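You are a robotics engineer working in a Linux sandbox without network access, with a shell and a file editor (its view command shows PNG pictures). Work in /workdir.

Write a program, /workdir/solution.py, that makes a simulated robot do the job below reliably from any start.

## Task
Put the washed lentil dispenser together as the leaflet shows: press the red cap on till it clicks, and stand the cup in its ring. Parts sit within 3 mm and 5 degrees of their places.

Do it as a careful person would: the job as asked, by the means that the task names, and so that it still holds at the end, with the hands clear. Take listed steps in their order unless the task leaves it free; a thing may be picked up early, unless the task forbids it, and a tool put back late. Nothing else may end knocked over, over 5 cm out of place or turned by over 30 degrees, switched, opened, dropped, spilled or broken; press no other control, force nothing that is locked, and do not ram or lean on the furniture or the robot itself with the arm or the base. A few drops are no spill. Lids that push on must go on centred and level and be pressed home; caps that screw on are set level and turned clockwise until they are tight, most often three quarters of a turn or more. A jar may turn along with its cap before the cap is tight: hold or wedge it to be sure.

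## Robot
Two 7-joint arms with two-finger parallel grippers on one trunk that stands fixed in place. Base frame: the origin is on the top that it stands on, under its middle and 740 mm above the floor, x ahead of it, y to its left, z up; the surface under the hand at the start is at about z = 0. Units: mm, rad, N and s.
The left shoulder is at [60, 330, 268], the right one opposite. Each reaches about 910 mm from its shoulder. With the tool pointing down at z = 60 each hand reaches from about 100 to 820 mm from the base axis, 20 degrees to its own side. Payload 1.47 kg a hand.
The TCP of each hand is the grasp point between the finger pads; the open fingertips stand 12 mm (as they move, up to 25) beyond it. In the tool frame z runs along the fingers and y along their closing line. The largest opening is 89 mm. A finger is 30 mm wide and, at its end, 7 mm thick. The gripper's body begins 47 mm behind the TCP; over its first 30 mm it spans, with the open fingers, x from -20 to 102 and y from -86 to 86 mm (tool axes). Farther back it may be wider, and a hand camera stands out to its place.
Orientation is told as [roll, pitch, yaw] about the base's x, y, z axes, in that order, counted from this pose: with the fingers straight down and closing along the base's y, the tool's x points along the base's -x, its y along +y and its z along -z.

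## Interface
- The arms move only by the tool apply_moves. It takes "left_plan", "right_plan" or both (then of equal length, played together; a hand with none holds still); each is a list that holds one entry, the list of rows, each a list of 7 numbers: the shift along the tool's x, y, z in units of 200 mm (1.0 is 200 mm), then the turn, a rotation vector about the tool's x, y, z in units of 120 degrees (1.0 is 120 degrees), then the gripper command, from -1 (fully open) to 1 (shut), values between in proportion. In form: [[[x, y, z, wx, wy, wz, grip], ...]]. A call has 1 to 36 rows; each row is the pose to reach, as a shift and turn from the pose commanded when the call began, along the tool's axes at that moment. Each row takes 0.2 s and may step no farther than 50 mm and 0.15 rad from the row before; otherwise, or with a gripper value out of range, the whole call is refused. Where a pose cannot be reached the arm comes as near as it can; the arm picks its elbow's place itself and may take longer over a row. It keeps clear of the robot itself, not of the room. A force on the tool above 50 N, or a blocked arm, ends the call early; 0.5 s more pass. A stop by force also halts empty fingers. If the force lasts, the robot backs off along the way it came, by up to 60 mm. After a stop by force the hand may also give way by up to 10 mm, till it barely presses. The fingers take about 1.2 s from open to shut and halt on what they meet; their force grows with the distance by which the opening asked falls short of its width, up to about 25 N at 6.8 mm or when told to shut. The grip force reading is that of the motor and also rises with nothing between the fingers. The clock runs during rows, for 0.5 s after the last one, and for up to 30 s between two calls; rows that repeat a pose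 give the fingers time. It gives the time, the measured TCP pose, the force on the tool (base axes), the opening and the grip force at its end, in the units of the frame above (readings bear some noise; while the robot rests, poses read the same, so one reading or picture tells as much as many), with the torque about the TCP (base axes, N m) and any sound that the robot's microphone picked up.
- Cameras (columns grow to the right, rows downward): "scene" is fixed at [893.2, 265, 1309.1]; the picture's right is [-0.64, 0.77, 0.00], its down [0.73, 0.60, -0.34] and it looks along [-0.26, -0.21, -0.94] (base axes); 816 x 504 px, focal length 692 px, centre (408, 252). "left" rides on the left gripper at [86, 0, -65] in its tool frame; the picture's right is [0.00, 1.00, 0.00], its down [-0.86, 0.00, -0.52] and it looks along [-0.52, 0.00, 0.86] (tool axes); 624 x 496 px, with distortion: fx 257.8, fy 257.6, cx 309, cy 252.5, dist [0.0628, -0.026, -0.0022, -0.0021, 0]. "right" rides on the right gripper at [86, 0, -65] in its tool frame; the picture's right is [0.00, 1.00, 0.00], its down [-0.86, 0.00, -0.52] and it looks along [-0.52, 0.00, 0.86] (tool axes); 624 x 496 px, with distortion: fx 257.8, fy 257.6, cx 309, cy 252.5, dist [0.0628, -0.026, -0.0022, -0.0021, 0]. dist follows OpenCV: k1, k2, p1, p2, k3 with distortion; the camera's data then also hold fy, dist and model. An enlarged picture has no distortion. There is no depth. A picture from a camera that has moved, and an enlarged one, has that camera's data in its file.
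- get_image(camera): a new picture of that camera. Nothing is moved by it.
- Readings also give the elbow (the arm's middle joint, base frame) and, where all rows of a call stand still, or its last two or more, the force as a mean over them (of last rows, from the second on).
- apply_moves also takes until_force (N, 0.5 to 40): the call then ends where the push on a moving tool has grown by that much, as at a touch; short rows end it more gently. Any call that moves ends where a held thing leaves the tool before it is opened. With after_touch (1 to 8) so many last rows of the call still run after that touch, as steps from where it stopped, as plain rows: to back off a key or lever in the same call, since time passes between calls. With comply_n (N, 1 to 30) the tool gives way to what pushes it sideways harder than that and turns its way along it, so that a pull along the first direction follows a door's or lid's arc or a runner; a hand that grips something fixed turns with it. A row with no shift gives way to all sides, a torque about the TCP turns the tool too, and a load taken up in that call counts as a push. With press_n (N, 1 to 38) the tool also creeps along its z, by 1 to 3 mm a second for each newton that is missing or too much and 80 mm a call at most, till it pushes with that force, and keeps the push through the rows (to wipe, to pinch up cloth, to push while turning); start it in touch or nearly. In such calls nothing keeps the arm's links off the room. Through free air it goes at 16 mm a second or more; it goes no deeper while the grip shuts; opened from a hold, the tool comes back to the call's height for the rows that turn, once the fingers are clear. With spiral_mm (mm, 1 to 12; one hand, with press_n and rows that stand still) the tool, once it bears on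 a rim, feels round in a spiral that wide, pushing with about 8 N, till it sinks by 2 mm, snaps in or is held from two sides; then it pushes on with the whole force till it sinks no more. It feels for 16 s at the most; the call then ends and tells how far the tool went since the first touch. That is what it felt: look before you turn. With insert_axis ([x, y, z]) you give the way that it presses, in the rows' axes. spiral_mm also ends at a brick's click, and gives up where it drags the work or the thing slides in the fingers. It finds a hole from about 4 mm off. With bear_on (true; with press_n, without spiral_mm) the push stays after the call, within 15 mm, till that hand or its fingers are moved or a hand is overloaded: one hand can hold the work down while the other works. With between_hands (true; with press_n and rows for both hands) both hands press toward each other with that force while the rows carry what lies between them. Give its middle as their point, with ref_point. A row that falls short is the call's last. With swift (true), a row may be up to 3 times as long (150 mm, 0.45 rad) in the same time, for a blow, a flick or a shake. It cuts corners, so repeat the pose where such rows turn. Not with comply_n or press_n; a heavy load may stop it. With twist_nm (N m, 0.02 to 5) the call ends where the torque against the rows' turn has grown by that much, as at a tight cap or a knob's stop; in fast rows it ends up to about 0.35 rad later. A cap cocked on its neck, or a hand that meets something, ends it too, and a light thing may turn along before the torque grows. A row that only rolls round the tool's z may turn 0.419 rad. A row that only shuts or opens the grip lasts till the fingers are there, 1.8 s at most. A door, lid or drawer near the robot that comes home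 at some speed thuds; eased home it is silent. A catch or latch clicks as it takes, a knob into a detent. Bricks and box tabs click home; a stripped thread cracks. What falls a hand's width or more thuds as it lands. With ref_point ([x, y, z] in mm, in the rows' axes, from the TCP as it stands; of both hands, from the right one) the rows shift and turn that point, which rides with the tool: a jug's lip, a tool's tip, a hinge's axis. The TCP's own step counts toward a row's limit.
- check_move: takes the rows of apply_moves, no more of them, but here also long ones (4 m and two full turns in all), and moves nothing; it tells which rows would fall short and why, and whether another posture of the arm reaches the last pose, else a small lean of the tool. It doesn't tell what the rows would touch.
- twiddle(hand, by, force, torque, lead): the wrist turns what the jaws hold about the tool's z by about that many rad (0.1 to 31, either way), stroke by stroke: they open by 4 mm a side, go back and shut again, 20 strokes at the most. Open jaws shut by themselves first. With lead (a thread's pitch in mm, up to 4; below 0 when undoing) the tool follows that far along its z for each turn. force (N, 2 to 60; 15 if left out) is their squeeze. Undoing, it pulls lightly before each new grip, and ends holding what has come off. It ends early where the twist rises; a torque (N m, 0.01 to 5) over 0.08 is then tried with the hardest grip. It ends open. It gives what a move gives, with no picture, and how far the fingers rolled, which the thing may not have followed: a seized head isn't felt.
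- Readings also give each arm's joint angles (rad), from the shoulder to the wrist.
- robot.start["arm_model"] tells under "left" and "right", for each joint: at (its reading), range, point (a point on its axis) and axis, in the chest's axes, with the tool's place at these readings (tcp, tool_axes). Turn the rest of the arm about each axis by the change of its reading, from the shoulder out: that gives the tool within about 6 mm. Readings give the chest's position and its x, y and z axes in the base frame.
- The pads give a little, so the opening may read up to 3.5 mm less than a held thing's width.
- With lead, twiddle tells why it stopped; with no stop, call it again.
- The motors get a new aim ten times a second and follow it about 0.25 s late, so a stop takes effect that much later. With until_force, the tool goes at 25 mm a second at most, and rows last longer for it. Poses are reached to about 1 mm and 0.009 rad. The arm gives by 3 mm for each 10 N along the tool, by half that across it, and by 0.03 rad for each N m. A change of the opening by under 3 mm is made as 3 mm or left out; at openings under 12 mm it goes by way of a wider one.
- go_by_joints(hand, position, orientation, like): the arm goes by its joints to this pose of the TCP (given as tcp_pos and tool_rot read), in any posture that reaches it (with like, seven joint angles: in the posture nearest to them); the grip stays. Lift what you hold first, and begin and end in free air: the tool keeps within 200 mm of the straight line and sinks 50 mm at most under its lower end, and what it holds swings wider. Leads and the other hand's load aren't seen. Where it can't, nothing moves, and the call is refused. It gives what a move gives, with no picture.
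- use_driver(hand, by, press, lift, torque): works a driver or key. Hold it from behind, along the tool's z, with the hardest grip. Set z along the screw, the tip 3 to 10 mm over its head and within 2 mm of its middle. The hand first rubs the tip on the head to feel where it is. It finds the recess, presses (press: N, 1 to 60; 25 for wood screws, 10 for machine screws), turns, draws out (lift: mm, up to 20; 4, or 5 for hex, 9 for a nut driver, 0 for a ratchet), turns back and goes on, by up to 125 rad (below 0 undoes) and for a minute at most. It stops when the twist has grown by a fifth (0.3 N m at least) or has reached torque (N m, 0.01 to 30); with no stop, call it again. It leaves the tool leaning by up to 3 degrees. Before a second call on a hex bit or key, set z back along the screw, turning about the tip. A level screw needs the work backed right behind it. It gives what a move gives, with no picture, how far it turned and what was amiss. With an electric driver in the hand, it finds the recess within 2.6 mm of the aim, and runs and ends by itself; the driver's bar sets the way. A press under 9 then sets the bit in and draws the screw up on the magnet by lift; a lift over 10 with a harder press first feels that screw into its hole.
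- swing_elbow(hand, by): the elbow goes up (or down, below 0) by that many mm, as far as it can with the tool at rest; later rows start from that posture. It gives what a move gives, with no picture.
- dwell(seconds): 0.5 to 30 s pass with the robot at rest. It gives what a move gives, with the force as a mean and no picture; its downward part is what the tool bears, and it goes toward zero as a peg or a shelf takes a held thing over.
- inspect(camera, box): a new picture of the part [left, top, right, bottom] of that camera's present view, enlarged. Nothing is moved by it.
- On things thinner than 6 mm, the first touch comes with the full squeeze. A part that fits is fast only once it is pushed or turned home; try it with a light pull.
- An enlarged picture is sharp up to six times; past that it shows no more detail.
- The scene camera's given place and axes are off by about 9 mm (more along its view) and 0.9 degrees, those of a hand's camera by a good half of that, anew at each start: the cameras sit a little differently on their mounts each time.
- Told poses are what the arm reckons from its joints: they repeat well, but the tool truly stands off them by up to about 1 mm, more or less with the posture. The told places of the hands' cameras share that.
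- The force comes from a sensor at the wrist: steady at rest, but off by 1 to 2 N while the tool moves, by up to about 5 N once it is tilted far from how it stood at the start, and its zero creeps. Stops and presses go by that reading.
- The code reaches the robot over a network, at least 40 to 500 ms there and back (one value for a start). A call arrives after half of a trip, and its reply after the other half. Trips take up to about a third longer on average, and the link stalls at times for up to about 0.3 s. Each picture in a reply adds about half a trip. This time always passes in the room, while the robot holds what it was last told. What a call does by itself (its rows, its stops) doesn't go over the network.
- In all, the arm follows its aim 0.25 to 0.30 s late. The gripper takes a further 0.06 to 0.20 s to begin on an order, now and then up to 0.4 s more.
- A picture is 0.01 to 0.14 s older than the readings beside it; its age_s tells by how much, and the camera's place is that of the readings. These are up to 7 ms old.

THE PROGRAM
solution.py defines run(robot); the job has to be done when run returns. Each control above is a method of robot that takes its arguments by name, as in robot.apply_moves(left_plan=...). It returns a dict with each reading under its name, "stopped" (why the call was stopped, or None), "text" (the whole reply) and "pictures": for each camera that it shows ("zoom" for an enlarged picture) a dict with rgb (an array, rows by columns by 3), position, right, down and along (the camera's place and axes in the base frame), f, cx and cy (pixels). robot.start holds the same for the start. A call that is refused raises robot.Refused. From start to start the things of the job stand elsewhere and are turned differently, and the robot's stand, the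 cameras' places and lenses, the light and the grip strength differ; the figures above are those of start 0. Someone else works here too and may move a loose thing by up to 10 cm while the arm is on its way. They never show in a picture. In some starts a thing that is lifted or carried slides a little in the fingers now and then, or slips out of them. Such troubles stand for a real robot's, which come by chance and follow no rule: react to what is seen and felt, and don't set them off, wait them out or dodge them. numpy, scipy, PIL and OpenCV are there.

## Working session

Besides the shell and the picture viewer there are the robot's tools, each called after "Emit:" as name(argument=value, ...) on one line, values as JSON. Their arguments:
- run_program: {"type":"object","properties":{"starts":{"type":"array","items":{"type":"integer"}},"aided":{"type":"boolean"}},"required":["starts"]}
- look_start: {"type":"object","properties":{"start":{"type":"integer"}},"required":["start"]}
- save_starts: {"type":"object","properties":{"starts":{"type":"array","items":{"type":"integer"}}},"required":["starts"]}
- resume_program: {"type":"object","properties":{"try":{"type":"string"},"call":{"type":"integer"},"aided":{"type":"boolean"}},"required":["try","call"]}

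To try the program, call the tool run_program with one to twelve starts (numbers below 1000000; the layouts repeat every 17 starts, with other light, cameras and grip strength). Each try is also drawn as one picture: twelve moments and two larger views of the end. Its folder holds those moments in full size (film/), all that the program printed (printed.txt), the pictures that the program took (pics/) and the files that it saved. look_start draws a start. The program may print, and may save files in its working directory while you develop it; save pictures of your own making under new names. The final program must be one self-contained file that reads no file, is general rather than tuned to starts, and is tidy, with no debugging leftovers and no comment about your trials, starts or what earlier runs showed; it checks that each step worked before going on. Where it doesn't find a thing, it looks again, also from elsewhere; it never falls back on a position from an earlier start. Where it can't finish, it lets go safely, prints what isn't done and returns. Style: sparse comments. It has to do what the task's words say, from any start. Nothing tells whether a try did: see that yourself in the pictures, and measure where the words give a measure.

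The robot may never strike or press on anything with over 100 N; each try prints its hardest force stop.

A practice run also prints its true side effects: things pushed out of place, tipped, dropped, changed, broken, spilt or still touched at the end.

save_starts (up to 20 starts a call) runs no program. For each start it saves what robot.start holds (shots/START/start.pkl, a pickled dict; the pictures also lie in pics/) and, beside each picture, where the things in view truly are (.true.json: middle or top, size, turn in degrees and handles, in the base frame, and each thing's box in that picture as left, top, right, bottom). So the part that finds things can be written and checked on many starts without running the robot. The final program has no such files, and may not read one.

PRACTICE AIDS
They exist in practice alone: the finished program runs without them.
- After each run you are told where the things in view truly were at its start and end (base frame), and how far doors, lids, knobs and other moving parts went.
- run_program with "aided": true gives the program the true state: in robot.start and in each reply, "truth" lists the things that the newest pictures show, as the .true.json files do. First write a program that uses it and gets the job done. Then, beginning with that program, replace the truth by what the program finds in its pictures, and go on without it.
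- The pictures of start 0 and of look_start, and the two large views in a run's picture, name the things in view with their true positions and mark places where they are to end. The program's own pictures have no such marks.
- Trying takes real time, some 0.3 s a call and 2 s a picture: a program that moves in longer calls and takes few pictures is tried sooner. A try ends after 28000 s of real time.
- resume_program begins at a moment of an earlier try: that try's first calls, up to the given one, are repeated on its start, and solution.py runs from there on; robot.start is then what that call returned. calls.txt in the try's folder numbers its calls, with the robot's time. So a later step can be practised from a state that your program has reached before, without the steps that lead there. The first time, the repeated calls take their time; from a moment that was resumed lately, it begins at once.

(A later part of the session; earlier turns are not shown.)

```bash
cd /workdir/dev; cat d_kin.py d_grips.py
```

```text
# ---------------------------------------------------------------- kinematics and free space

OPEN = 88.8


def fingertip(gap):
    """How far the fingertips stand beyond the TCP."""
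    return np.sqrt(55 ** 2 - (gap / 2 - 8.9) ** 2) - 30


def mirrored(balls):
    return np.array(balls + [(x, -y, z, r) for x, y, z, r in balls], float)


def finger_balls(gap):
    """The fingers as balls (x, y, z, radius) in the tool frame."""
    tip, half = fingertip(gap), gap / 2
    balls = [(x, half + 3.5, tip - back, 3.5) for x in np.linspace(-11.5, 11.5, 5) for back in (3.5, 10.5)]
    balls += [(x, half + 6.5, tip - back, 6.5) for x in (-8.5, 0, 8.5) for back in (21, 32)]
    return mirrored(balls + [(0, half + 15, tip - 46, 16)])


def hand_balls(gap, margin=0, finger_margin=0):
    sides = [(0, gap / 2 + 25, fingertip(gap) - 63, 19), (0, 33, -69, 24), (0, 26, -97, 33), (0, 17, -128, 41),
             (0, 42, -162, 24)]
    middle = [(0, 0, -69, 24), (0, 0, -162, 45), (-40, 0, -102, 29), (86, 0, -65, 27), (62, 0, -103, 22),
              (0, 0, -205, 50), (0, 0, -255, 52)]
    return np.r_[finger_balls(gap) + (0, 0, 0, finger_margin), np.r_[mirrored(sides), middle] + (0, 0, 0, margin)]


def jaw_balls(gap):
    """What the hand's camera sees of the hand."""
    balls = hand_balls(gap)
    return balls[(balls[:, 2] > -70) & (balls[:, 0] < 50)]


@cache
def spread_points(name):
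    """Points all over the part, as far from each other as can be."""
    points = np.r_[SHAPES[name].corners, SHAPES[name].samples[:, :3]]
    chosen, gaps = [], norm(points - SHAPES[name].centre)
    for _ in range(60):
        chosen.append(points[gaps.argmax()])
        gaps = np.minimum(gaps, norm(points - chosen[-1]))
    return np.array(chosen)


def load_balls(name, T):
    return carried(T, np.insert(spread_points(name), 3, 0, axis=1))


def carried(T, balls):
    points = apply(T, balls[..., :3])
    return np.concatenate([points, np.broadcast_to(balls[..., 3:], points.shape[:-1] + (1,))], axis=-1)


def ball_room(A, b):
    """Least distance between each set of balls in A and the balls b."""
    squares = (A[..., :3] ** 2).sum(-1)[..., None] + (b[:, :3] ** 2).sum(-1) - 2 * A[..., :3] @ b[:, :3].T
    return (np.sqrt(np.abs(squares)) - A[..., 3:] - b[:, 3]).min((-1, -2))


class Chain:
    """An arm's kinematics, for many postures at a time."""

    def __init__(self, model, chest):
        self.zero = np.array(model["at"], float)
        self.low, self.high = np.array(model["range"], float).T
        self.points = apply(chest, model["point"])
        self.axes = unit(model["axis"]) @ chest[:3, :3].T
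        self.tool = chest @ pose(model["tcp"], rot(rotvec(np.array(model["tool_axes"]).T)))
        self.twists = np.zeros((7, 4, 4))
        self.twists[:, :3, :3] = np.cross(np.eye(3), self.axes[:, None])
        self.twists[:, :3, 3] = np.cross(self.points, self.axes)
        self.shoulder = self.points[1]

    def forward(self, q):
        """The tool's pose, and each joint's point and axis."""
        T, points, axes = np.eye(4), [], []
        for k, K in enumerate(self.twists):
            d = (q[..., k] - self.zero[k])[..., None, None]
            T = T @ (np.eye(4) + np.sin(d) * K + (1 - np.cos(d)) * (K @ K))
            points.append(apply(T, self.points[k]))
            axes.append(T[..., :3, :3] @ self.axes[k])
        return T @ self.tool, np.stack(points, -2), np.stack(axes, -2)

    def follow(self, q, goal, rounds=2, damping=1.0):
        """Postures that reach the goals with the least joint motion, and what is left of the way."""
        for k in range(rounds + 1):
            T, points, axes = self.forward(q)
            R = goal[..., :3, :3] @ np.swapaxes(T[..., :3, :3], -1, -2)
            left = np.concatenate([goal[..., :3, 3] - T[..., :3, 3],
                                   200 * rotvec(R.reshape(-1, 3, 3)).reshape(R.shape[:-1])], -1)
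            if k == rounds:
                return q, norm(left)
            J = np.concatenate([np.cross(axes, T[..., None, :3, 3] - points), 200 * axes], -1)
            step = (J @ np.linalg.solve(np.swapaxes(J, -1, -2) @ J + damping * np.eye(6), left[..., None]))[..., 0]
            q = q + step / np.maximum(1, 2 * np.abs(step).max(-1, keepdims=True))

    def postures(self, goals, swivels=(0, -0.5, -1.1, 0.5, 1.1)):
        """For each goal, one posture for each way of holding the elbow, and two with the shoulder turned over."""
        way = goals[:, :3, 3] - 200 * goals[:, :3, 2] - self.shoulder
        up = np.sign(self.axes[0, 2])
        q = np.zeros((len(goals), len(swivels), 7)) + (0, 0.3, 0, 1.6, 0, 1.2, 0)
        q[..., 0] = up * np.arctan2(way[:, 1], way[:, 0])[:, None] - 0.7 * np.array(swivels)
        q[..., 2] = swivels
        R = np.swapaxes(self.forward(q)[0][..., :3, :3], -1, -2) @ goals[:, None, :3, :3]
        roll = np.arctan2(R[..., 1, 0] - R[..., 0, 1], R[..., 0, 0] + R[..., 1, 1])
        q[..., 6] = roll * np.sign(self.axes[6] @ self.tool[:3, 2])
        q = self.follow(q, goals[:, None], 10, 200.0)[0]
        turned_over = q[:, -2:] * (1, -1, 1, 1, 1, 1, 1) + (np.pi, 0, np.pi, 0, 0, 0, 0)
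        return (np.concatenate([q, turned_over], 1) + np.pi) % (2 * np.pi) - np.pi

    def margin(self, q):
        return np.minimum(q - self.low, self.high - q).min(-1)

    def link_balls(self, q):
        _, p, a = self.forward(q)
        shoulder, top, elbow, wrist = (p[..., k, :] for k in (1, 2, 3, 5))
        forearm = a[..., 4, :] * np.sign(((wrist - elbow) * a[..., 4, :]).sum(-1, keepdims=True))
        points = [shoulder + (top - shoulder) * share for share in (0.5, 0.8)] + [elbow]
        points += [wrist - forearm * back for back in (280, 210, 140, 70, 0)]
        radii = np.broadcast_to([[70], [70], [85], [65], [58], [58], [64], [74]], q.shape[:-1] + (8, 1))
        return np.concatenate([np.stack(points, -2), radii], -1)

    def shoulder_balls(self, q):
        """The upper arm's bulge beside the shoulder joint; once it has swung past the leaflet, as it was there."""
        _, p, a = self.forward(np.maximum(q, np.r_[-0.8, self.low[1:]]))
        upper, aside = unit(p[..., 2, :] - self.shoulder), 68 * a[..., 1, :]
        points = np.stack([self.shoulder + aside + upper * length for length in (0, 50, 100)], -2)
        return np.insert(points, 3, 58, axis=-1)

    def strain(self, q):
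        """A cost for postures near joint limits, stretched out or with the elbow far to a side."""
        margin = self.margin(q)
        cost = 2 * np.clip(0.5 - margin, 0, None) + 2 * np.clip(0.9 - q[..., 3], 0, None)
        cost += np.clip(0.4 - np.abs(q[..., 5]), 0, None) + 0.2 * np.abs(q[..., 2])
        return np.where(margin > 0.12, cost, np.inf)


# ---------------------------------------------------------------- grips

Grip = namedtuple("Grip", "T width opening cost blind")
BACK_OFF = at(z=-85)
CAMERA = (86, 0, -65)


def share_in_sight(name, T, width):
    eye = apply(T, CAMERA)
    points, _, visible = SHAPES[name].outline(eye)
    return (visible & ~behind(carried(T, jaw_balls(width)), points, eye)).mean()


def pinches(name, centre, closing, approach, width, reaches, leans, slides=(0,), play=18, cost=0.0):
    """Grips round one closing line: the deepest one for each lean and slide that clears the part itself."""
    found, opening = [], min(width + play, OPEN)
    balls = np.concatenate([hand_balls(width + 3)] + [hand_balls(opening) - (0, 0, back, 0) for back in (0, 12, 30)])
    for lean, slide, flip in product(leans, slides, (1, -1)):
        z = rot(closing * np.radians(lean)) @ approach
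        x = np.cross(closing, z)
        for k, reach in enumerate(reaches):
            T = pose(centre + x * slide + z * (reach - fingertip(width)), np.array([flip * x, flip * closing, z]).T)
            if (SHAPES[name].distance(apply(T, balls[:, :3])) > balls[:, 3] + 0.8).all():
                blind = share_in_sight(name, T, width) < 0.16
                found.append(Grip(T, width, opening, cost + 0.25 * k + abs(lean) / 60 + abs(slide) / 40 + 3 * blind, blind))
                break
    return found


def all_grips():
    def across(axis, degrees):
        return rot(axis * np.radians(degrees))

    leans, all_round = range(-30, 31, 10), range(-180, 180, 22)
    grips = {
        "tray": pinches("tray", (0, -50.2, 16), X, -Z, 31.5, (4.5, 2), (-10, 0, 10, 20, 30), (-7, 0)),
        "housing": pinches("housing", (0, 0, 68), X, -Z, 54, (12,), leans)
        + pinches("housing", (0, 0, 68), Y, -Z, 70, (12,), leans, cost=0.3),
        "wheel": pinches("wheel", (0, 0, 21), Y, -Z, 2.6, (9, 6), (0, -8, 8), play=14)
        + pinches("wheel", (0, 0, 19), Y, -Z, 2.6, (6, 3), (-90, -65, -45, 45, 65, 90), play=14, cost=1)
        + pinches("wheel", (0, 0, 0), X, -Z, 46, (7,), (0, 22, 45, 68), cost=2),
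        "axle": [],
        "cap": pinches("cap", (-9, 0, 0), Y, -Z, 22, (2.3,), (0,), (8.5,), play=14, cost=0.6)
        + pinches("cap", (-10, 0, 0), Y, -Z, 22, (7,), (0, -10, -20), (8, 10), play=14)
        + pinches("cap", (-9, 0, 0), Y, -Z, 22, (5, 2), all_round, (-10, 0, 10), play=14, cost=2)
        + pinches("cap", (-5, 0, 0), Y, -Z, 22, (2,), (40, 45, 50), play=14, cost=2.5)
        + pinches("cap", (-9, 0, 0), X, -Z, 18, (6,), (0,), play=14, cost=0.5),
        "hopper": pinches("hopper", (40.6, 0, 80), X, -Z, 2.7, (12, 8), range(-60, 61, 15))
        + pinches("hopper", (0, 40.6, 80), Y, -Z, 2.7, (12, 8), range(-60, 61, 15)),
        "sieve": pinches("sieve", (39.6, 0, 16), X, -Z, 8.8, (6, 3), leans, play=14)
        + pinches("sieve", (0, 39.6, 16), Y, -Z, 8.8, (6, 3), leans, play=14),
        "lid": [],
        "cup": pinches("cup", (0, -60, 39), X, -Z, 4.5, (9,), range(-30, 76, 15))
        + pinches("cup", (0, -68, 41), X, -Z, 4.5, (5,), range(15, 36, 5), cost=0.3)
        + pinches("cup", (0, -75, 39), X, -Z, 4.5, (14,), range(10, 21, 5), cost=0.3),
    }
    for closing, width in ((X, 54), (Y, 70)):
        grips["housing"] += pinches("housing", (0, 0, 47), closing, -Z, width, (8, 0, -8), all_round, cost=1.5)
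    for roll in range(-30, 46, 15):
        R = across(X, roll)
        grips["axle"] += pinches("axle", (11, 0, 0), R @ Y, -R @ Z, 38, (8, 5), (0,), (-6,), cost=abs(roll) / 60)
        grips["axle"] += pinches("axle", (11, 0, 0), R @ Y, -R @ Z, 38, (5,), (-10, 10, 20, 30), (-7, -10), cost=0.3)
        grips["axle"] += pinches("axle", (11, 0, 0), R @ Y, -R @ Z, 38, (6,), (60, 90, -45), cost=1.5)
        grips["lid"] += pinches("lid", (0, 0, 21), across(Z, roll) @ X, -Z, 24, (8, 5, 2), leans)
    for yaw in range(0, 180, 30):
        for height in (34, 14):
            grips["cup"] += pinches("cup", (0, 0, height), across(Z, yaw) @ X, -Z, 50, (8,), all_round, cost=0.8)
    return {name: wide + [grip._replace(opening=grip.width + 7, cost=grip.cost + 1) for grip in wide if grip.cost < 1]
            for name, wide in grips.items()}
```

```bash
cd /workdir/dev; cat e_arm.py f_plan.py
```

```text
class World:
    """Where things are believed to be."""

    def __init__(self):
        self.places = {"room": np.eye(4), "unseen": np.eye(4)}
        self.fitted = []

    def put(self, name, T):
        """Notes a thing's place; the fitted parts go with the stand."""
        for part in self.fitted if name == "stand" else ():
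            self.places[part] = T @ inv(self.places[name]) @ self.places[part]
        self.places[name] = T

    def room(self, balls, skip=(), enough=50.0):
        """Least distance between each set of balls and the things, as far as it is less than enough."""
        flat = balls.reshape(-1, 4)
        room = np.minimum(flat[:, 2] - flat[:, 3], enough)
        for name, T in self.places.items():
            if name not in skip:
                shape, local = SHAPES[name], apply(inv(T), flat[:, :3])
                close = shape.beyond(local) - flat[:, 3] < room
                room[close] = np.minimum(room[close], shape.distance(local[close]) - flat[close, 3])
        return room.reshape(balls.shape[:-1]).min(-1)

    def covers(self, T):
        """The things that may hide something at this place."""
        return {name: place for name, place in self.places.items()
                if name in ("stand", *SEATS) and norm((place - T)[:2, 3]) < 100 + SHAPES[name].radius}


# ---------------------------------------------------------------- arms

TRAVEL_ROOM = 22.0
JOINT_WEIGHTS = np.array([1.0, 1.0, 0.7, 0.7, 0.5, 0.5, 0.25])
LONGEST_LEG = np.array([0.7, 0.7, 0.9, 0.9, 1.2, 1.2, 2.8])


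def downward(azimuth, pitch=0.0, side=0.0):
    """The hand from above, its camera toward the azimuth and its fingers swung that way by the pitch."""
    return turn(Z, azimuth) @ turn(Y, -pitch) @ turn(X, 180 + side)


class Link:
    """Passes calls to the robot and keeps its latest readings."""

    def __init__(self, robot):
        self.robot, self.reading, self.last = robot, dict(robot.start), None
        self.clicked = False

    def call(self, control, **arguments):
        try:
            reply = getattr(self.robot, control)(**arguments)
        except self.robot.Refused as refusal:
            raise Setback(f"{control} was refused: {refusal}")
        self.reading.update(reply)
        self.last = control
        self.clicked |= any(sound in reply["text"].partition("heard:")[2] for sound in ("snap", "click"))
        return reply


class Arm:
    def __init__(self, link, world, side):
        start = link.reading
        self.link, self.world, self.side, self.other = link, world, side, None
        chest = pose(start["chest position"], rot(rotvec(np.array(start["chest axes"]).T)))
        self.chain = Chain(start["arm_model"][side], chest)
        self.lens = {key: value for key, value in start["pictures"][side].items() if key != "rgb"}
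        self.size = np.array(start["pictures"][side]["rgb"].shape[1::-1])
        self.mount = inv(self.T) @ camera_pose(self.lens)
        self.correction = np.eye(4)
        self.opening = OPEN
        self.held, self.pinch, self.hold, self.settled_hold, self.clarity = None, None, None, None, 0.0
        self.way_out, self.rest, self.bumps = [], np.zeros(3), np.zeros((0, 7))
        self.outward = np.sign(self.chain.shoulder[1])
        homes = self.chain.postures((pose(self.chain.shoulder + (290, 10 * self.outward, 130)) @ downward(0))[None])[0]
        self.home = homes[self.strain(homes).argmin()]
        self.parked = self.balls(self.home)

    def read(self, name):
        return np.array(self.link.reading[f"{self.side}_{name}"], float)

    @property
    def T(self):
        return pose(self.read("tcp_pos"), Rotation.from_euler("xyz", self.read("tool_rot")).as_matrix()) @ DOWN

    @property
    def q(self):
        return self.read("joint angles")

    @property
    def gap(self):
        return float(self.read("finger_gap"))

    @property
    def force(self):
        return self.read("wrist_force")

    @property
    def grip_now(self):
        return self.pinch._replace(T=inv(self.hold))

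    def hand(self):
        balls = hand_balls(self.gap)
        return balls if self.held is None else np.r_[balls, load_balls(self.held, self.hold)]

    def balls(self, q=None):
        q = self.q if q is None else q
        base = [(*self.chain.shoulder[:2], z, 80) for z in (70, 170, 270)]
        return np.r_[carried(self.chain.forward(q)[0], self.hand()), self.chain.link_balls(q), base]

    def room(self, q):
        """Least distance of the arm, hand and load from everything else, for each posture."""
        hand = carried(self.chain.forward(q)[0], self.hand())
        whole = np.concatenate([hand, self.chain.link_balls(q)], -2)
        return np.min([self.world.room(whole), ball_room(whole, self.other.balls()),
                       ball_room(hand, self.balls()[-3:]), self.bump_room(q)], axis=0)

    def bump_room(self, q):
        """Distance from the postures in which the arm has met something unknown."""
        return 100 * norm((q[..., None, :] - self.bumps) * JOINT_WEIGHTS).min(-1, initial=1)

    def shoulder_room(self, q):
        others = set(SHAPES) - {"leaflet" if "leaflet" in self.world.places else "unseen"}
        return self.world.room(self.chain.shoulder_balls(q), others, 10)

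    def strain(self, q):
        """A cost for awkward postures and for those in which the shoulder brushes the leaflet."""
        room = self.shoulder_room(q)
        return self.chain.strain(q) + 0.16 * (10 - room) + 7 * ramp(room, 6, 2) + 15 * ramp(self.bump_room(q), 40, 25)

    def route(self, goal, margin=TRAVEL_ROOM):
        """Postures that lead to the goal through free space, found on a lazily checked roadmap."""
        ends = np.array([self.q, goal])
        tools, slack = self.chain.forward(ends)[0], np.minimum(self.room(ends) - 2, margin)
        raised = [self.chain.follow(ends, at(z=rise) @ tools, 6, 200.0)[0] for rise in (50, 110, 190)]
        known = np.concatenate([ends, *raised])
        spread = RNG.dirichlet(np.full(8, 0.3), 150) @ known + RNG.normal(0, 0.3, (150, 7)) - 0.2 * np.eye(7)[1]
        nodes = np.r_[known[2:], spread]
        nodes = nodes[(self.chain.margin(nodes) > 0.1) & (self.shoulder_room(nodes) >= self.shoulder_room(ends).min())]
        nodes = np.r_[ends, nodes[self.room(nodes) > margin + 5]]
        lengths = norm((nodes[:, None] - nodes) * JOINT_WEIGHTS) + 0.2
        checked = set()
        while len(checked) < 500:
            before = dijkstra(lengths, indices=1, return_predecessors=True)[1]
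            if before[0] < 0:
                break
            path = [0]
            while path[-1] != 1:
                path.append(before[path[-1]])
            for a, b in zip(path, path[1:]):
                if (a, b) not in checked:
                    checked |= {(a, b), (b, a)}
                    qs = np.linspace(nodes[a], nodes[b], 2 + int(lengths[a, b] / 0.03))
                    needed = (slack + 60 * norm((qs[:, None] - ends) * JOINT_WEIGHTS)).min(1)
                    if (self.room(qs) < np.minimum(needed, margin)).any():
                        lengths[a, b] = lengths[b, a] = 0
                        break
            else:
                return nodes[path]
        if margin > 12:
            return self.route(goal, margin - 4)
        raise NoWay(f"no free way for the {self.side} arm")

    def go(self, q):
        """One leg by the joints; tells why it stopped, if it did."""
        T = self.chain.forward(q)[0] @ DOWN
        angles = Rotation.from_matrix(T[:3, :3]).as_euler("xyz")
        try:
            return self.link.call("go_by_joints", hand=self.side, position=T[:3, 3].tolist(),
                                  orientation=angles.tolist(), like=q.tolist())["stopped"]
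        except Setback:
            return self.play(self.chain.forward(np.linspace(self.q, q, 37)[1:])[0])

    def travel(self, goal):
        """Goes to a posture; with a load in short, and so slow, legs."""
        route, longest = self.route(goal), LONGEST_LEG * (0.17 if self.held else 1)
        for a, b in zip(route, route[1:]):
            legs = np.linspace(a, b, 1 + int(np.ceil((np.abs(b - a) / longest).max())))
            for before, q in zip(legs, legs[1:]):
                stopped = self.go(q)
                if stopped and "left the tool" not in stopped:
                    self.bumps = np.r_[self.bumps, [self.q]]
                    self.go(before)
                if stopped:
                    raise Setback(f"the {self.side} arm was stopped: {stopped}")

    def visit(self, tools):
        """Goes to the first of these tool poses that is easy to reach."""
        tools = np.array(tools)
        q, miss = self.chain.follow(self.chain.postures(tools), tools[:, None])
        room = self.room(q)
        cost = 0.3 * np.arange(len(tools))[:, None] + 0.3 * norm((q - self.q) * JOINT_WEIGHTS) + self.strain(q)
        cost = np.where((miss < 1) & (room > TRAVEL_ROOM), cost + 20 / room.clip(1, 60), np.inf).ravel()
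        if cost.min() == np.inf:
            raise NoWay(f"the {self.side} arm cannot get there")
        self.travel(q.reshape(-1, 7)[cost.argmin()])

    def park(self):
        if np.abs(self.q - self.home).max() > 0.2:
            self.travel(self.home)

    def azimuth(self, point):
        return heading(point - self.chain.shoulder)

    def aimed(self, orientation, point, distance):
        """The tool pose of that orientation from which the camera sees the point clear of the fingers."""
        return pose(point) @ orientation @ pose(-apply(self.mount, distance * unit((0, -0.2, 1))))

    def look(self, points):
        """An enlarged picture that holds these points."""
        if self.link.last not in ("dwell", "inspect"):
            self.link.call("dwell", seconds=0.5)
        local = apply(inv(self.T @ self.mount @ self.correction), points)
        flat = np.clip(local[:, :2] / np.maximum(local[:, 2:], 1), -1.3, 1.3)
        squares = (flat ** 2).sum(1, keepdims=True)
        k1, k2 = self.lens.get("dist", (0, 0))[:2]
        pixels = self.lens["f"] * flat * (1 + k1 * squares + k2 * squares ** 2) + (self.lens["cx"], self.lens["cy"])
        low, high = np.clip(pixels.min(0), 0, self.size), np.clip(pixels.max(0), 0, self.size)
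        half = np.clip(((high - low) / self.size).max(), 1 / 7, 0.95) * self.size / 2
        middle = np.clip((low + high) / 2, half, self.size - half)
        reply = self.link.call("inspect", camera=self.side, box=[*map(float, middle - half), *map(float, middle + half)])
        return View(reply["pictures"]["zoom"], self.correction, carried(self.T, jaw_balls(self.gap)))

    def assess(self, paths, hands, skip):
        """A cost and the postures for each path of straight tool moves; the cost is infinite where it can't be done."""
        costs, postures = np.full(len(paths), np.inf), np.zeros((*paths.shape[:2], 7))
        live = np.flatnonzero((paths[:, :, 2, 2] < -0.25).all(1)
                              & (norm(apply(paths, -150 * Z) - self.chain.shoulder) < 790).all(1))
        if not len(live):
            return costs, postures
        dense = np.concatenate(np.linspace(paths[live, :-1], paths[live, 1:], 6), axis=1)
        room = self.world.room(carried(dense, hands[live, None]), [*skip, "unseen"], 10).min(1)
        live, room = live[room > 0.6], room[room > 0.6]
        if not len(live):
            return costs, postures
        q, track, cost = self.chain.postures(paths[live, 0]), [], 0
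        for k in range(paths.shape[1]):
            q, miss = self.chain.follow(q, paths[live, k, None], 4)
            links = self.chain.link_balls(q)
            free = np.minimum(self.world.room(links, ["unseen"]), ball_room(links, self.other.parked))
            swing = np.abs(q - track[-1]).max(-1) if track else 0 * miss
            possible = (miss < 0.3) & (free > 10) & (swing < 0.9)
            cost = np.maximum(cost, np.where(possible, self.strain(q) + 10 / free.clip(1, 50), np.inf))
            track.append(q)
        costs[live] = cost.min(1) + 1.5 / room.clip(1, 10) + 1.5 * (1 + paths[live, 0, 2, 2])
        postures[live] = np.stack(track, 2)[np.arange(len(live)), cost.argmin(1)]
        return costs, postures

    def rows(self, poses):
        grip = 1 - 2 * self.opening / OPEN
        local = inv(self.T) @ np.array(poses)
        turns = rotvec(local[:, :3, :3]) / np.radians(120)
        return [np.c_[local[:, :3, 3] / 200, turns, np.full(len(local), grip)].tolist()]

    def play(self, poses, **options):
        return self.link.call("apply_moves", **{f"{self.side}_plan": self.rows(poses)}, **options)["stopped"]

    def nudge(self, shifts, **options):
        """Rows that count from the pose last commanded, so that a push is kept."""
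        self.play([pose(shift) @ self.T for shift in shifts], **options)

    def move(self, goal, step=30.0, **options):
        """A straight move; tells why it stopped, if it did."""
        while True:
            poses = between(self.T, goal, step)
            stopped = self.play(poses[:36], **options)
            if stopped or len(poses) <= 36:
                return stopped

    def glide(self, goal, step=30.0, **options):
        stopped = self.move(goal, step, **options)
        if stopped or not near(self.T, goal, 5, 2):
            raise Setback(f"the {self.side} hand fell short: {stopped}")

    def settle(self, goal):
        for _ in range(3):
            if not near(self.T, goal, 3, 2):
                self.glide(goal, 5, until_force=7)
            elif not near(self.T, goal, 0.3, 0.2):
                self.glide(goal)

    def relax(self):
        """Gives way until the hand bears no more than it did in free air."""
        for _ in range(3):
            if norm(self.force - self.rest) > 1.6:
                self.nudge([0.35 * (self.force - self.rest)] * 2)

    def grip(self, opening):
        if opening != self.opening:
            self.opening = opening
            self.play([self.T])

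    def rise(self):
        """Goes straight up until there is room to travel."""
        for _ in range(4):
            goal = at(z=35) @ self.T
            if self.room(self.q[None])[0] > TRAVEL_ROOM or self.chain.follow(self.q, goal, 4)[1] > 1:
                return
            self.move(goal)


# ---------------------------------------------------------------- choosing grips and ways

Way = namedtuple("Way", "cost arm grip tools postures part offsets")
LIFT = at(z=140)


def cheapest(ways):
    return min(ways, key=lambda way: way.cost, default=None)


def used(ways, arm, count=None):
    """The grips in this arm's ways, the cheapest first; of too many, the best few and a random choice of the rest."""
    grips = list({id(way.grip): way.grip for way in sorted(ways, key=lambda way: way.cost) if way.arm is arm}.values())
    return grips[:3] + [grips[k] for k in 3 + RNG.permutation(len(grips[3:]))[:count]]


def followed(firsts, seconds):
    """Those of the first ways after which one of the second can follow in the same grip, at the cost of both."""
    costs = {(way.arm, id(way.grip)): way.cost for way in sorted(seconds, key=lambda way: -way.cost)}
    return [way._replace(cost=way.cost + costs[way.arm, id(way.grip)])
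            for way in firsts if (way.arm, id(way.grip)) in costs]


def aloft(T):
    return at(z=max(0, 175 - T[2, 3])) @ T


def rate(arm, options, skip, margins=(0, 0)):
    """The possible ones among ways that have no postures yet."""
    widths = {(way.grip.opening, way.grip.width + 1) for way in options}
    hands = {pair: np.r_[hand_balls(pair[0], *margins), finger_balls(pair[1])] for pair in widths}
    ways = []
    for first in range(0, len(options), 200):
        batch = options[first:first + 200]
        costs, postures = arm.assess(np.array([way.tools for way in batch]),
                                     np.array([hands[way.grip.opening, way.grip.width + 1] for way in batch]), skip)
        ways += [way._replace(cost=way.cost + cost, postures=q)
                 for way, cost, q in zip(batch, costs, postures) if cost < np.inf]
    return ways


def ways_to_take(arm, name, places, grips):
    """Ways to come down on the part at each of these places and lift it; backward, they set it down."""
    options = []
    for T, grip, S in product(places, grips, SEATS[name].turns):
        G = T @ S @ grip.T
        if G[2, 2] < -0.25:
            tools = [aloft(G @ BACK_OFF), G @ BACK_OFF, G, LIFT @ G]
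            options.append(Way(grip.cost, arm, grip, tools, None, T @ S, None))
    return rate(arm, options, [name])


def ways_to_fit(arm, name, seat, grips, finger_margin):
    """Ways to bring the part to its seat and draw the hand back."""
    ways, loose = [], [other for other in SEATS if other not in arm.world.fitted and other != name]
    for offsets in WAYS_IN[name]:
        stops = np.array([seat @ pose(offset) for offset in dict.fromkeys([*offsets, (*offsets[-1][:2], 0), (0, 0, 0)])])
        swept = load_balls(name, np.concatenate(np.linspace(stops[:-1], stops[1:], 6)))
        if arm.world.room(swept, set(SHAPES) - {"leaflet", *loose}).min() > 4:
            options = []
            for grip, S in product(grips, [TIPPED] if name == "tray" else SEATS[name].turns):
                G = stops @ S @ grip.T
                if G[0, 2, 2] < -0.25:
                    tools = [*G, G[-1] @ BACK_OFF, aloft(G[-1] @ BACK_OFF)]
                    options.append(Way(len(offsets) - 2, arm, grip, tools, None, S, offsets))
            ways += rate(arm, options, [name], (3, finger_margin))
    return ways


def finger_on(face, orientation):
    """The tool pose of that orientation whose shut fingertips touch the middle of a face that looks along +x."""
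    corners = np.array(list(product((-14, 14), (-6.5, 6.5), [fingertip(0) - 1])))
    depth = apply(orientation, corners)[:, 0]
    touching = corners[depth < depth.min() + 2].mean(0)
    return face @ at(apply(orientation, touching)[0] - depth.min() + 1, 0, 0) @ orientation @ pose(-touching)


def ways_to_push(arm, face):
    """Ways to set the shut fingers on a face."""
    options, shut = [], Grip(None, 0, 0, 0, False)
    for lean, side, roll in product((12, 25, 40, 55), range(-60, 61, 20), range(0, 360, 90)):
        orientation = turn(X, side) @ turn(Y, lean) @ downward(roll)
        tools = [finger_on(face @ at(*offset), orientation) for offset in ((30, 0, 55), (18, 0, 0), (0, 0, 0))]
        options.append(Way(0.3 * (roll == 180), arm, shut, tools, None, orientation, None))
    return rate(arm, options, ["axle", "cap"])


def with_backing(way, backings):
    """The cheapest backing way that keeps clear of this way's arm, and the cost of the two."""
    def body(one, k):
        return np.r_[carried(one.tools[k], hand_balls(one.grip.opening)), one.arm.chain.link_balls(one.postures[k])]

    if not backings:
        return np.inf, None
    own = np.concatenate([body(way, k) for k in (1, 2)])
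    room = ball_room(np.array([np.r_[body(backing, 0), body(backing, 2)] for backing in backings]), own)
    costs = np.where(room > 6, np.array([backing.cost for backing in backings]) + 25 / room.clip(1, 40), np.inf)
    crossing = 4 * ramp((backings[0].tools[2] - way.tools[2])[1, 3] * way.arm.outward, 30, 80)
    return way.cost + costs.min() + crossing, backings[costs.argmin()]


def free_places(world, name, count, attitude=None):
    """Level places, on a board or on the bare table, where the part could be set down with room round it."""
    if attitude is None:
        attitude = {"wheel": turn(X, 45), "axle": turn(Y, -13.5)}.get(name, LEVEL)
    attitude = pose(R=attitude[:3, :3]) @ pose(-SHAPES[name].centre)
    attitude = at(z=-apply(attitude, SHAPES[name].corners)[:, 2].min()) @ attitude
    outline = apply(attitude, spread_points(name)) * (1, 1, 0)
    foot, shadow = outline + 6 * unit(outline) + 4 * Z, np.insert(np.r_[outline + 22 * Z, outline / 2 + 22 * Z], 3, 0, axis=1)
    boards, places = [board for board in world.places if "board" in board], []
    for _ in range(3000):
        T = at(RNG.uniform(350, 610), RNG.uniform(-480, 380)) @ turn(Z, RNG.uniform(0, 360))
        raised = np.zeros(len(foot))
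        for board in boards:
            raised += SHAPES[board].distance(apply(inv(world.places[board]) @ T, foot)) < 0
        if raised.min() == raised.max() and world.room(carried(T, shadow), [name, "unseen", *boards]) > 18:
            places.append(at(z=9 * raised[0]) @ T @ attitude)
            if len(places) == count:
                break
    return places
```

```bash
cd /workdir/dev; cat g_eyes.py
```

```text
# ---------------------------------------------------------------- looking

LIKELY, POSSIBLE = 0.3, 0.22
NO_MATCH = Match(None, POSSIBLE, 0, None)
STEEP = 200
STAR = np.r_[np.eye(3), -np.eye(3)]


def around(name, T, margin=12.0):
    """Corners of a box round the thing."""
    shape = SHAPES[name]
    return apply(T, list(product(*zip(shape.low - margin, shape.high + margin))))


class Eyes:
    """Keeps the places of things up to date with the hands' cameras."""

    def __init__(self, world, arms):
        self.world, self.places, self.arms = world, world.places, arms

    def arm_for(self, point):
        arm = min(self.arms, key=lambda arm: norm(point - arm.chain.shoulder) + 1000 * bool(arm.held))
        arm.other.park()
        return arm

    def from_two_sides(self, arm, centre, distances, extent):
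        views = []
        for side in (-17, 17):
            arm.visit([arm.aimed(downward(azimuth, pitch, side * arm.outward), centre, distance)
                       for azimuth in (0, arm.azimuth(centre)) for distance in distances for pitch in (31, 38, 15)])
            views.append(arm.look(centre + extent))
        return views

    def overview(self, arm, centre):
        """Two wide pictures of the table round a point, and then six close ones."""
        views = self.from_two_sides(arm, centre, (520, 450), square(230, 350, 0))
        return views + [arm.look(centre + (x, y, 0) + square(110, 120, 0)) for x in (-105, 105) for y in (-225, 0, 225)]

    def from_all_round(self, arm, points):
        """Four pictures that hold these points."""
        arm.other.park()
        middle, views = (points.min(0) + points.max(0)) / 2, []
        for swing, pitch, side in ((0, 40, 0), (100, 0, 0), (0, 5, 22), (-100, 0, 0)):
            with suppress(NoWay):
                arm.visit([arm.aimed(downward(arm.azimuth(middle) + swing + extra, pitch + lean, side), middle, distance)
                           for lean in (0, 15) for distance in (330, 380, 430) for extra in (0, 15, -15, -0.3 * swing)])
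            views.append(arm.look(points))
        return views

    def best_match(self, name, spot, views, upset=False):
        """The best match round a spot; it counts for less if hardly seen or within another part."""
        match = best_match(name, spot, views, self.world.covers(pose(spot)), upset)
        if name in SEATS and self.world.room(load_balls(name, match.T), set(SHAPES) - {"leaflet", "stand"}) < -10:
            return NO_MATCH
        within = any(SHAPES[other].beyond(apply(inv(T) @ match.T, SHAPES[name].centre)) == 0
                     for other, T in self.places.items() if other in SEATS and other != name)
        doubt = min(1, match.seen / 0.8) * (0.7 if within else 1)
        return match._replace(quality=match.quality * (doubt if name in SEATS else 1))

    def close_match(self, name, spot):
        """The best match round a spot in two new pictures from close by."""
        extent = (SHAPES[name].radius + KINDS[name].span) * STAR
        try:
            views = self.from_two_sides(self.arm_for(spot), spot, (290, 350, 410), extent)
        except NoWay:
            return NO_MATCH
        return best(self.best_match(name, spot, views, upset) for upset in {False, bool(KINDS[name].upset)})

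    def pick_out(self, name, overviews):
        """The best match among the spots of the thing's colour; doubtful ones get a closer look."""
        sure, tried = KINDS[name].sure, []
        spots = [ranked for views in overviews for ranked in enumerate(colour_spots(name, views[:2], self.places))]
        for rank, spot in sorted(spots, key=lambda ranked: ranked[0]):
            views = [view for views in overviews for view in views if view.shows(spot[None])[0]][-4:]
            match = self.best_match(name, spot, views)
            if match.quality > sure:
                return match
            tried.append((match.quality - 0.1 * rank, match, spot))
        found = best([NO_MATCH] + [match for _, match, _ in tried])
        for _, _, spot in sorted(tried, key=lambda one: -one[0])[:3 * (name in SEATS)]:
            if found.quality < sure:
                found = best([found, self.close_match(name, spot)])
        return found

    def search(self, name):
        """Finds a thing anew: at its last place, round that place, then all over the table."""
        last = apply(self.places.get(name, at(480)), SHAPES[name].centre)
        found = best([NO_MATCH, self.close_match(name, last)]) if name in SEATS else NO_MATCH
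        if found.T is not None and norm(apply(found.T, SHAPES[name].centre) - last) > 20:
            found = best([found, self.close_match(name, apply(found.T, SHAPES[name].centre))])
        for x, y in (np.clip(last[:2], (420, -400), (560, 400)), (530, 290), (530, -290), (400, 0)):
            if found.quality < KINDS[name].sure - 0.05:
                centre = np.array([x, y, 20.0])
                found = best([found, self.pick_out(name, [self.overview(self.arm_for(centre), centre)])])
        if found.T is None:
            raise Missing(name, "is nowhere to be seen")
        self.world.put(name, found.T)
        if name + " rest" not in self.places:
            self.note_rest(name)

    def survey(self):
        centres = [np.array([530, 290 * arm.outward, 20.0]) for arm in self.arms]
        overviews = [self.overview(self.arm_for(centre), centre) for centre in centres]
        self.note("stand", best(self.pick_out("stand", [views]) for views in overviews))
        if "stand" not in self.places:
            self.search("stand")
        for arm, views in list(zip(self.arms, overviews))[::-1]:
            self.calibrate(arm)
            for view in views:
                view.T = view.told @ arm.correction
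        for name, centre, pitches in (("leaflet", (190, 0, 130), (-15, 0)), ("basket", (305, -590, 80), (10, 20))):
            arm.visit([arm.aimed(downward(azimuth, pitch), centre, distance)
                       for distance in (500, 450) for pitch in pitches for azimuth in (0, -30, 30, 60, -60)])
            self.note(name, best_match(name, np.array(centre), [arm.look(centre + 270 * STAR)], {}))
        for name in ("sieve", "wheel", "cup", "cap", "tray", "axle", "lid", "housing", "hopper"):
            self.note(name, self.pick_out(name, overviews))
        for arm, views in zip(self.arms, overviews):
            self.note(f"{arm.side} board", self.pick_out(f"{arm.side} board", [views[:2]]))

    def note(self, name, match):
        if match.quality > POSSIBLE:
            self.places[name] = match.T
            self.note_rest(name)

    def note_rest(self, name):
        """The small parts lie in rests, which the fingers have to keep clear of."""
        if name + " rest" in SHAPES:
            T = self.places[name]
            self.places[name + " rest"] = pose(T[:3, 3]) @ turn(Z, heading(T[:3, 0]))

    def calibrate(self, arm):
        """Measures how the hand's camera sits on its mount, from four views of the stand."""
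        stand = self.places["stand"]
        views = self.from_all_round(arm, around("stand", stand, 20))
        for mm, degrees in ((11, 2), (4, 1), (2.5, 0.7), (1.5, 0.5)):
            matches = [fit("stand", stand, [view], {}, mm, degrees) for view in views]
            correction, stand = mount_correction(views, matches)
            for view in views:
                view.T = view.told @ correction
        log("calib", *["%.2f %.1f %.1f |" % (m.quality, *apart(m.T, stand)) for m in matches])
        if not all(match.quality > LIKELY and near(match.T, stand, 3, 1) for match in matches):
            raise Setback("the views of the stand disagree")
        arm.correction, self.places["stand"] = correction, stand

    def review(self):
        """Looks the dispenser over, and gives the fitted parts that have left their places."""
        names, gone = ["stand", *self.world.fitted], []
        points = np.concatenate([around(name, self.places[name]) for name in names])
        views = self.from_all_round(self.arm_for(points.mean(0)), points)
        for name in names:
            guess = self.places[name]
            covers = {other: T for other, T in self.world.covers(guess).items() if other not in gone}
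            match = fit(name, guess, views, covers, 2, 2)
            log("review", name, "q %.2f seen %.2f" % (match.quality, match.seen), _d(guess, match.T), _d(LEVEL, inv(self.places["stand"]) @ match.T))
            if name == "stand":
                self.world.put(name, match.T)
            elif match.seen > 0.4 and match.quality < 0.18 and not (name == "wheel" and "axle" in names):
                gone.append(name)
        return gone

    def match(self, arm, name, guess, views, *slack):
        covers = self.world.covers(guess) | ({arm.held: arm.T @ arm.hold} if arm.held else {})
        return fit(name, guess, views, covers, *slack)

    def see(self, arm, name, guess, mm, degrees, views=None):
        """The pose of a thing that should be near the guess."""
        match = self.match(arm, name, guess, views or [arm.look(around(name, guess))], mm, degrees)
        if match.quality < 0.7 * KINDS[name].sure:
            raise Missing(name)
        return match.T

    def watch(self, arm, name, guess, views):
        """Adds a picture to the views of a part that should lie still, and measures it in all of them."""
        views.append(arm.look(around(name, guess)))
        if len(views) > 1:
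            self.see(arm, name, guess, 2, 2, views[-1:])
        T = self.places[name] = self.see(arm, name, guess, 4, 4, views)
        if not near(T, guess, 10, 15):
            raise Setback(f"the {name} has moved")
        return T

    def see_held(self, arm, view=None):
        """Measures how the part sits between the fingers; if it matches worse than before, it may have slid."""
        if arm.gap < 1:
            raise Setback(f"the {arm.held} has slipped out")
        if arm.pinch.blind:
            return
        name, guess, axes = arm.held, arm.T @ arm.settled_hold, arm.T[:3, :3]
        mm, degrees = np.array([[5, 2.5, 5], [3, 8, 3]])
        wide = None if view else arm.look(around(name, guess, 20))
        share, slid = 0.3 if view else 0.5, None
        match = self.match(arm, name, guess, [view or wide], share * mm, share * degrees, axes)
        if match.quality < 0.8 * arm.clarity:
            wide = wide or arm.look(around(name, guess, 20))
            slides = [arm.T @ at(x, 0, z) @ turn(Y, swing) @ arm.settled_hold
                      for x, z in ((0, 0), (0, 10), (-10, 4), (10, 4)) for swing in (0, -20, 20)]
            slid = max((self.match(arm, name, T, [wide], mm, degrees, axes) for T in slides),
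                       key=lambda one: one.quality * min(one.seen, 0.2))
            if slid.quality > 1.2 * match.quality and slid.seen > 0.12:
                match = slid
        if match.quality < POSSIBLE:
            raise Fumbled(f"the {name} cannot be made out in the hand")
        arm.hold, arm.clarity = inv(arm.T) @ match.T, match.quality
        if match is slid or not view:
            arm.settled_hold = arm.hold
        if match is slid and not near(match.T, guess, 4, 4):
            raise Setback(f"the {name} has slid in the fingers")

    def see_stand(self, arm, views=None):
        """Notes the stand's place; a view of little of it, or from low down, only tells whether it has stayed."""
        guess = self.places["stand"]
        views = views or [arm.look(around("stand", guess))]
        stayed, moved = (self.match(arm, "stand", guess, views, (mm, mm, 0.1), (0.03, 0.03, 0.6 * mm)) for mm in (0.5, 5))
        match = moved if moved.quality > (1.2 if len(views) == 1 else 1) * stayed.quality else stayed
        if match.seen > 0.05 and (match.quality < POSSIBLE or not near(match.T, guess, 10, 4)):
            raise Missing("stand")
        if match.seen > 0.15 and views[0].eye[2] > STEEP:
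            self.world.put("stand", match.T)

    def see_mate(self, arm, name, views):
        """The part's seat, going by the thing it goes on as far as that is in plain view."""
        mate = SEATS[name].mate
        tilt, least = (0.1, 0.15) if mate == "stand" else (0.3, 0.07)
        match = self.match(arm, mate, self.places[mate], views, (1.5, 1.5, 0.4), (tilt, tilt, 1.5))
        if match.seen > 0.18 and match.quality < POSSIBLE:
            raise Missing(mate)
        plain = match.seen > least and match.quality > POSSIBLE and (mate != "stand" or views[0].eye[2] > STEEP)
        return (match.T if plain else self.places[mate]) @ SEATS[name].T

    def see_seat(self, arm):
        """Measures the held part and what it goes on in one picture, and gives the seat."""
        mate = SEATS[arm.held].mate
        view = arm.look(np.r_[around(arm.held, arm.T @ arm.hold, 6), around(mate, self.places[mate], 6)])
        self.see_held(arm, view)
        return self.see_mate(arm, arm.held, [view])

    def face(self, arm, T, bearings, pitches, distances):
        """Aims the camera at a part from one of these bearings in its own frame, if the arm can."""
        with suppress(NoWay):
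            arm.visit([arm.aimed(downward(heading(T[:3, 0]) + bearing, pitch), T[:3, 3], distance)
                       for bearing, pitch, distance in product(bearings, pitches, distances)])

    def look_over(self, arm, name):
        """Pictures of a part that has been let go, with what it sits on."""
        T, mate, views = self.places[name], SEATS[name].mate, []
        stand = around("stand", self.places["stand"])
        if name in ("tray", "cup"):
            for side in (-1, 1):
                self.face(arm, T, side * np.array([45, 70, 25, 95, 0, 120]) - 90, (-22, -10, 2), (300, 370))
                views.append(arm.look(stand))
        elif name == "lid":
            views = self.from_all_round(arm, np.r_[stand, around(name, T)])
        elif name in ("axle", "cap"):
            self.face(arm, T, (90, -90, 120, -60, 60, -120, 0, 180), (20, 35), (210,))
        self.see_stand(arm, views)
        return views or [arm.look(np.r_[around(name, T), around(mate, self.places[mate], 4)])]
```

```bash
cd /workdir/dev; cat lg; W=150 ./lg 048_start91 225 345 | head -120
```

```text
#!/bin/bash
# lg RUN FROM TO [pattern]
awk -v a=$2 -v b=$3 '$1+0>=a && $1+0<=b' /workdir/runs/$1/log.txt | grep -E "${4:-.}" | grep -v '^[0-9]* match' | cut -c1-${W:-150}
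228 see wheel held q 0.67 seen 0.48 v1 d 0.1,0.2,-1|-0.2,0.2,0.4 err -0.6,0.9,-1.1 y 42.2/-105 t 0.1/90
229 see stand  q 0.53 seen 0.26 v1 d -0.1,0.7,0|0,0,0.1 err -1.3,-0.8,-0.7 y -138.0/-138 t 0.1/0
229 see stand  q 0.51 seen 0.26 v1 d -0.1,0.8,0|0,0,0.2 err -1.3,-0.7,-0.7 y -138.0/-138 t 0.0/0
232 see wheel held q 0.70 seen 0.47 v1 d -0.4,0.2,0.2|-0.1,0.1,0 err -1.6,1,-1.2 y 41.7/-105 t 0.1/90
232 see housing  q 0.75 seen 0.45 v1 d 0.1,0,0|0,0.1,-0.3 err -1.9,-0.2,0.1 y -138.5/42 t 0.1/0
233   move left 3 {'until_force': 8} -> 392.1,-39.5,236.8 F 0.4,-0.1,-0.4 gap 3.0 
235 see wheel held q 0.67 seen 0.47 v1 d -0.1,0.1,0.2|0.1,0.1,0 err -1.4,0.6,-0.8 y 41.6/-104 t 0.0/90
235 see housing  q 0.76 seen 0.35 v1 d 0.4,0.1,0|0,0.1,-0.1 err -1.7,-0.1,0.1 y -138.3/42 t 0.1/0
237   move left 26 {'until_force': 4} -> 393.4,-39.6,212.2 F 0.7,0.2,0.3 gap 3.0 stopped in row 13 (left hand): the force on the tool changed by as mu
238   move left 16 {'until_force': 4} -> 393.5,-39.9,212.2 F 0.5,-0.3,0.3 gap 3.0 stopped in row 3 (left hand): the force on the tool changed by as mu
238 blocked wheel [ 0.1  0.7 37.8]
241 see wheel held q 0.67 seen 0.47 v1 d -0.1,0.2,0.3|0,0.2,-0.1 err -1.2,0.7,-0.9 y 42.1/-109 t 0.1/90
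241 see housing  q 0.75 seen 0.35 v1 d 0.4,0.1,0.1|0,0,-0.1 err -1.7,-0.1,0.2 y -138.3/42 t 0.1/0
245   move left 26 {'until_force': 4} -> 393.4,-39.8,212 F 0.4,0,0.7 gap 3.0 stopped in row 12 (left hand): the force on the tool changed by as much a
246   move left 16 {'until_force': 4} -> 393.6,-40.1,212 F 0.5,-0.4,0.7 gap 3.0 stopped in row 3 (left hand): the force on the tool changed by as much
246 blocked wheel [ 0.   1.  37.8]
249 see wheel held q 0.67 seen 0.47 v1 d -0.2,-0.3,0.3|0.1,0.1,-0.1 err -0.9,0.3,-0.8 y 42.0/-121 t 0.1/90
249 see housing  q 0.77 seen 0.35 v1 d 0.3,-0.1,0.1|0,0,-0.2 err -1.8,-0.3,0.2 y -138.3/42 t 0.1/0
254 see wheel held q 0.72 seen 0.43 v1 d 0.1,-0.4,0.5|0.3,0.1,-0.4 err -0.7,0.3,-1 y 41.3/-121 t 0.2/90
254 see housing  q 0.75 seen 0.35 v1 d 0.4,-0.1,0.1|0,0.1,-0.1 err -1.6,-0.3,0.2 y -138.2/42 t 0.1/0
258   move left 26 {'until_force': 4} -> 392.8,-39.6,212.2 F 0.4,-0.1,0.5 gap 3.0 stopped in row 13 (left hand): the force on the tool changed by as m
259   move left 16 {'until_force': 4} -> 392.4,-39.3,212.1 F 0.4,-0.1,0.4 gap 3.0 stopped in row 3 (left hand): the force on the tool changed by as mu
259 blocked wheel [ 0.7  0.  38. ]
262 see wheel held q 0.67 seen 0.47 v1 d -0.2,-0.1,0.4|0,0.2,0 err -1.4,0,-0.8 y 42.7/-81 t 0.2/90
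262 see housing  q 0.75 seen 0.35 v1 d 0.4,-0.1,0.1|0,0.1,-0.1 err -1.7,-0.3,0.2 y -138.3/42 t 0.1/0
267 see wheel held q 0.67 seen 0.48 v1 d -0.2,-0.1,0.2|-0.1,0.2,0 err -1.1,0.8,-1.5 y 41.6/-115 t 0.3/91
267 see housing  q 0.77 seen 0.35 v1 d 0.3,0,0|0,0,-0.1 err -1.8,-0.2,0.1 y -138.2/42 t 0.1/0
271   move left 26 {'until_force': 4} -> 392.4,-40,212.4 F 0.5,0,0.5 gap 3.0 stopped in row 12 (left hand): the force on the tool changed by as much a
272   move left 16 {'until_force': 4} -> 392.5,-40.5,212.3 F 0.4,0.1,0.5 gap 3.0 stopped in row 3 (left hand): the force on the tool changed by as muc
272 blocked wheel [ 0.9  0.8 37.9]
275 see wheel held q 0.67 seen 0.47 v1 d -0.1,0,0.6|0,0.1,0 err -1.3,0.4,-0.5 y 41.7/-111 t 0.4/91
275 see housing  q 0.74 seen 0.35 v1 d 0.3,0,0.1|0,0.1,-0.1 err -1.7,-0.2,0.2 y -138.3/42 t 0.1/0
280 see wheel held q 0.66 seen 0.47 v1 d -0.3,-0.1,0.4|-0.2,0.2,0 err -0.9,0.6,-1.2 y 42.2/-148 t 0.5/90
280 see housing  q 0.75 seen 0.35 v1 d 0.3,-0.1,0.1|0,0.1,-0.2 err -1.8,-0.3,0.2 y -138.3/42 t 0.1/0
284   move left 26 {'until_force': 4} -> 394.4,-38.9,211.7 F -0.1,-0.4,0.2 gap 3.0 stopped in row 13 (left hand): the force on the tool changed by as 
285   move left 16 {'until_force': 4} -> 394,-38.8,211.6 F -0.2,-0.2,0.5 gap 3.0 stopped in row 3 (left hand): the force on the tool changed by as muc
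285 blocked wheel [-1.4  0.4 37.4]
288 see wheel held q 0.67 seen 0.47 v1 d -0.2,0.1,0.4|0,0.1,0 err -1.4,0.4,-0.6 y 41.6/-91 t 0.2/90
288 see housing  q 0.76 seen 0.35 v1 d 0.2,0,0.1|0,0,-0.1 err -1.8,-0.2,0.2 y -138.2/42 t 0.1/0
293 see wheel held q 0.66 seen 0.47 v1 d -0.1,0,0.2|-0.2,0.3,0 err -0.8,0.3,-1.1 y 41.6/-145 t 0.4/90
293 see housing  q 0.74 seen 0.35 v1 d 0.2,0,0.1|0,0.1,-0.1 err -1.8,-0.2,0.2 y -138.2/42 t 0.1/0
297   move left 26 {'until_force': 4} -> 393.9,-41.3,212 F 0.5,-0.3,0.7 gap 3.0 stopped in row 12 (left hand): the force on the tool changed by as muc
298   move left 16 {'until_force': 4} -> 393.9,-41.4,212 F 0.5,0.1,0.7 gap 3.0 stopped in row 3 (left hand): the force on the tool changed by as much 
298 blocked wheel [ 0.6  2.  37.6]
301 see wheel held q 0.67 seen 0.47 v1 d -0.2,-0.1,0.5|-0.1,0.1,0 err -1,0.7,-1.1 y 41.6/-87 t 0.3/90
301 see housing  q 0.76 seen 0.35 v1 d 0.2,-0.2,0.1|0,0.1,-0.1 err -1.8,-0.4,0.2 y -138.2/42 t 0.1/0
306 see wheel held q 0.69 seen 0.45 v1 d -0.1,-0.2,0.5|0.2,0.2,-0.2 err -1,0.5,-1.4 y 41.9/-87 t 0.4/90
306 see housing  q 0.76 seen 0.37 v1 d 0.3,0,0.1|0,0.1,-0.1 err -1.8,-0.2,0.2 y -138.3/42 t 0.1/0
311 see wheel held q 0.69 seen 0.45 v1 d 0,-0.2,0.4|0.1,0.1,-0.3 err -0.7,0.8,-1.4 y 41.9/-96 t 0.2/90
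311 see housing  q 0.76 seen 0.35 v1 d 0.4,0,0.1|0,0.1,-0.1 err -1.7,-0.2,0.2 y -138.3/42 t 0.1/0
315   move left 26 {'until_force': 4} -> 391.9,-38.5,212.2 F 0.6,0.2,0.9 gap 3.0 stopped in row 13 (left hand): the force on the tool changed by as mu
316   move left 16 {'until_force': 4} -> 391.9,-39,212.2 F 0.3,0.1,0.4 gap 3.0 stopped in row 3 (left hand): the force on the tool changed by as much 
316 blocked wheel [ 0.7 -0.6 38. ]
317 PRINT Setback: the wheel does not go in.
319   move left 6 {'until_force': 12} -> 392.5,-39.3,268.5 F 0.2,0,-0.2 gap 3.0 
320   move left 1 {'until_force': 12} -> 393.1,-40.2,269.6 F 0.2,-0.2,-0.5 gap 3.0 
```

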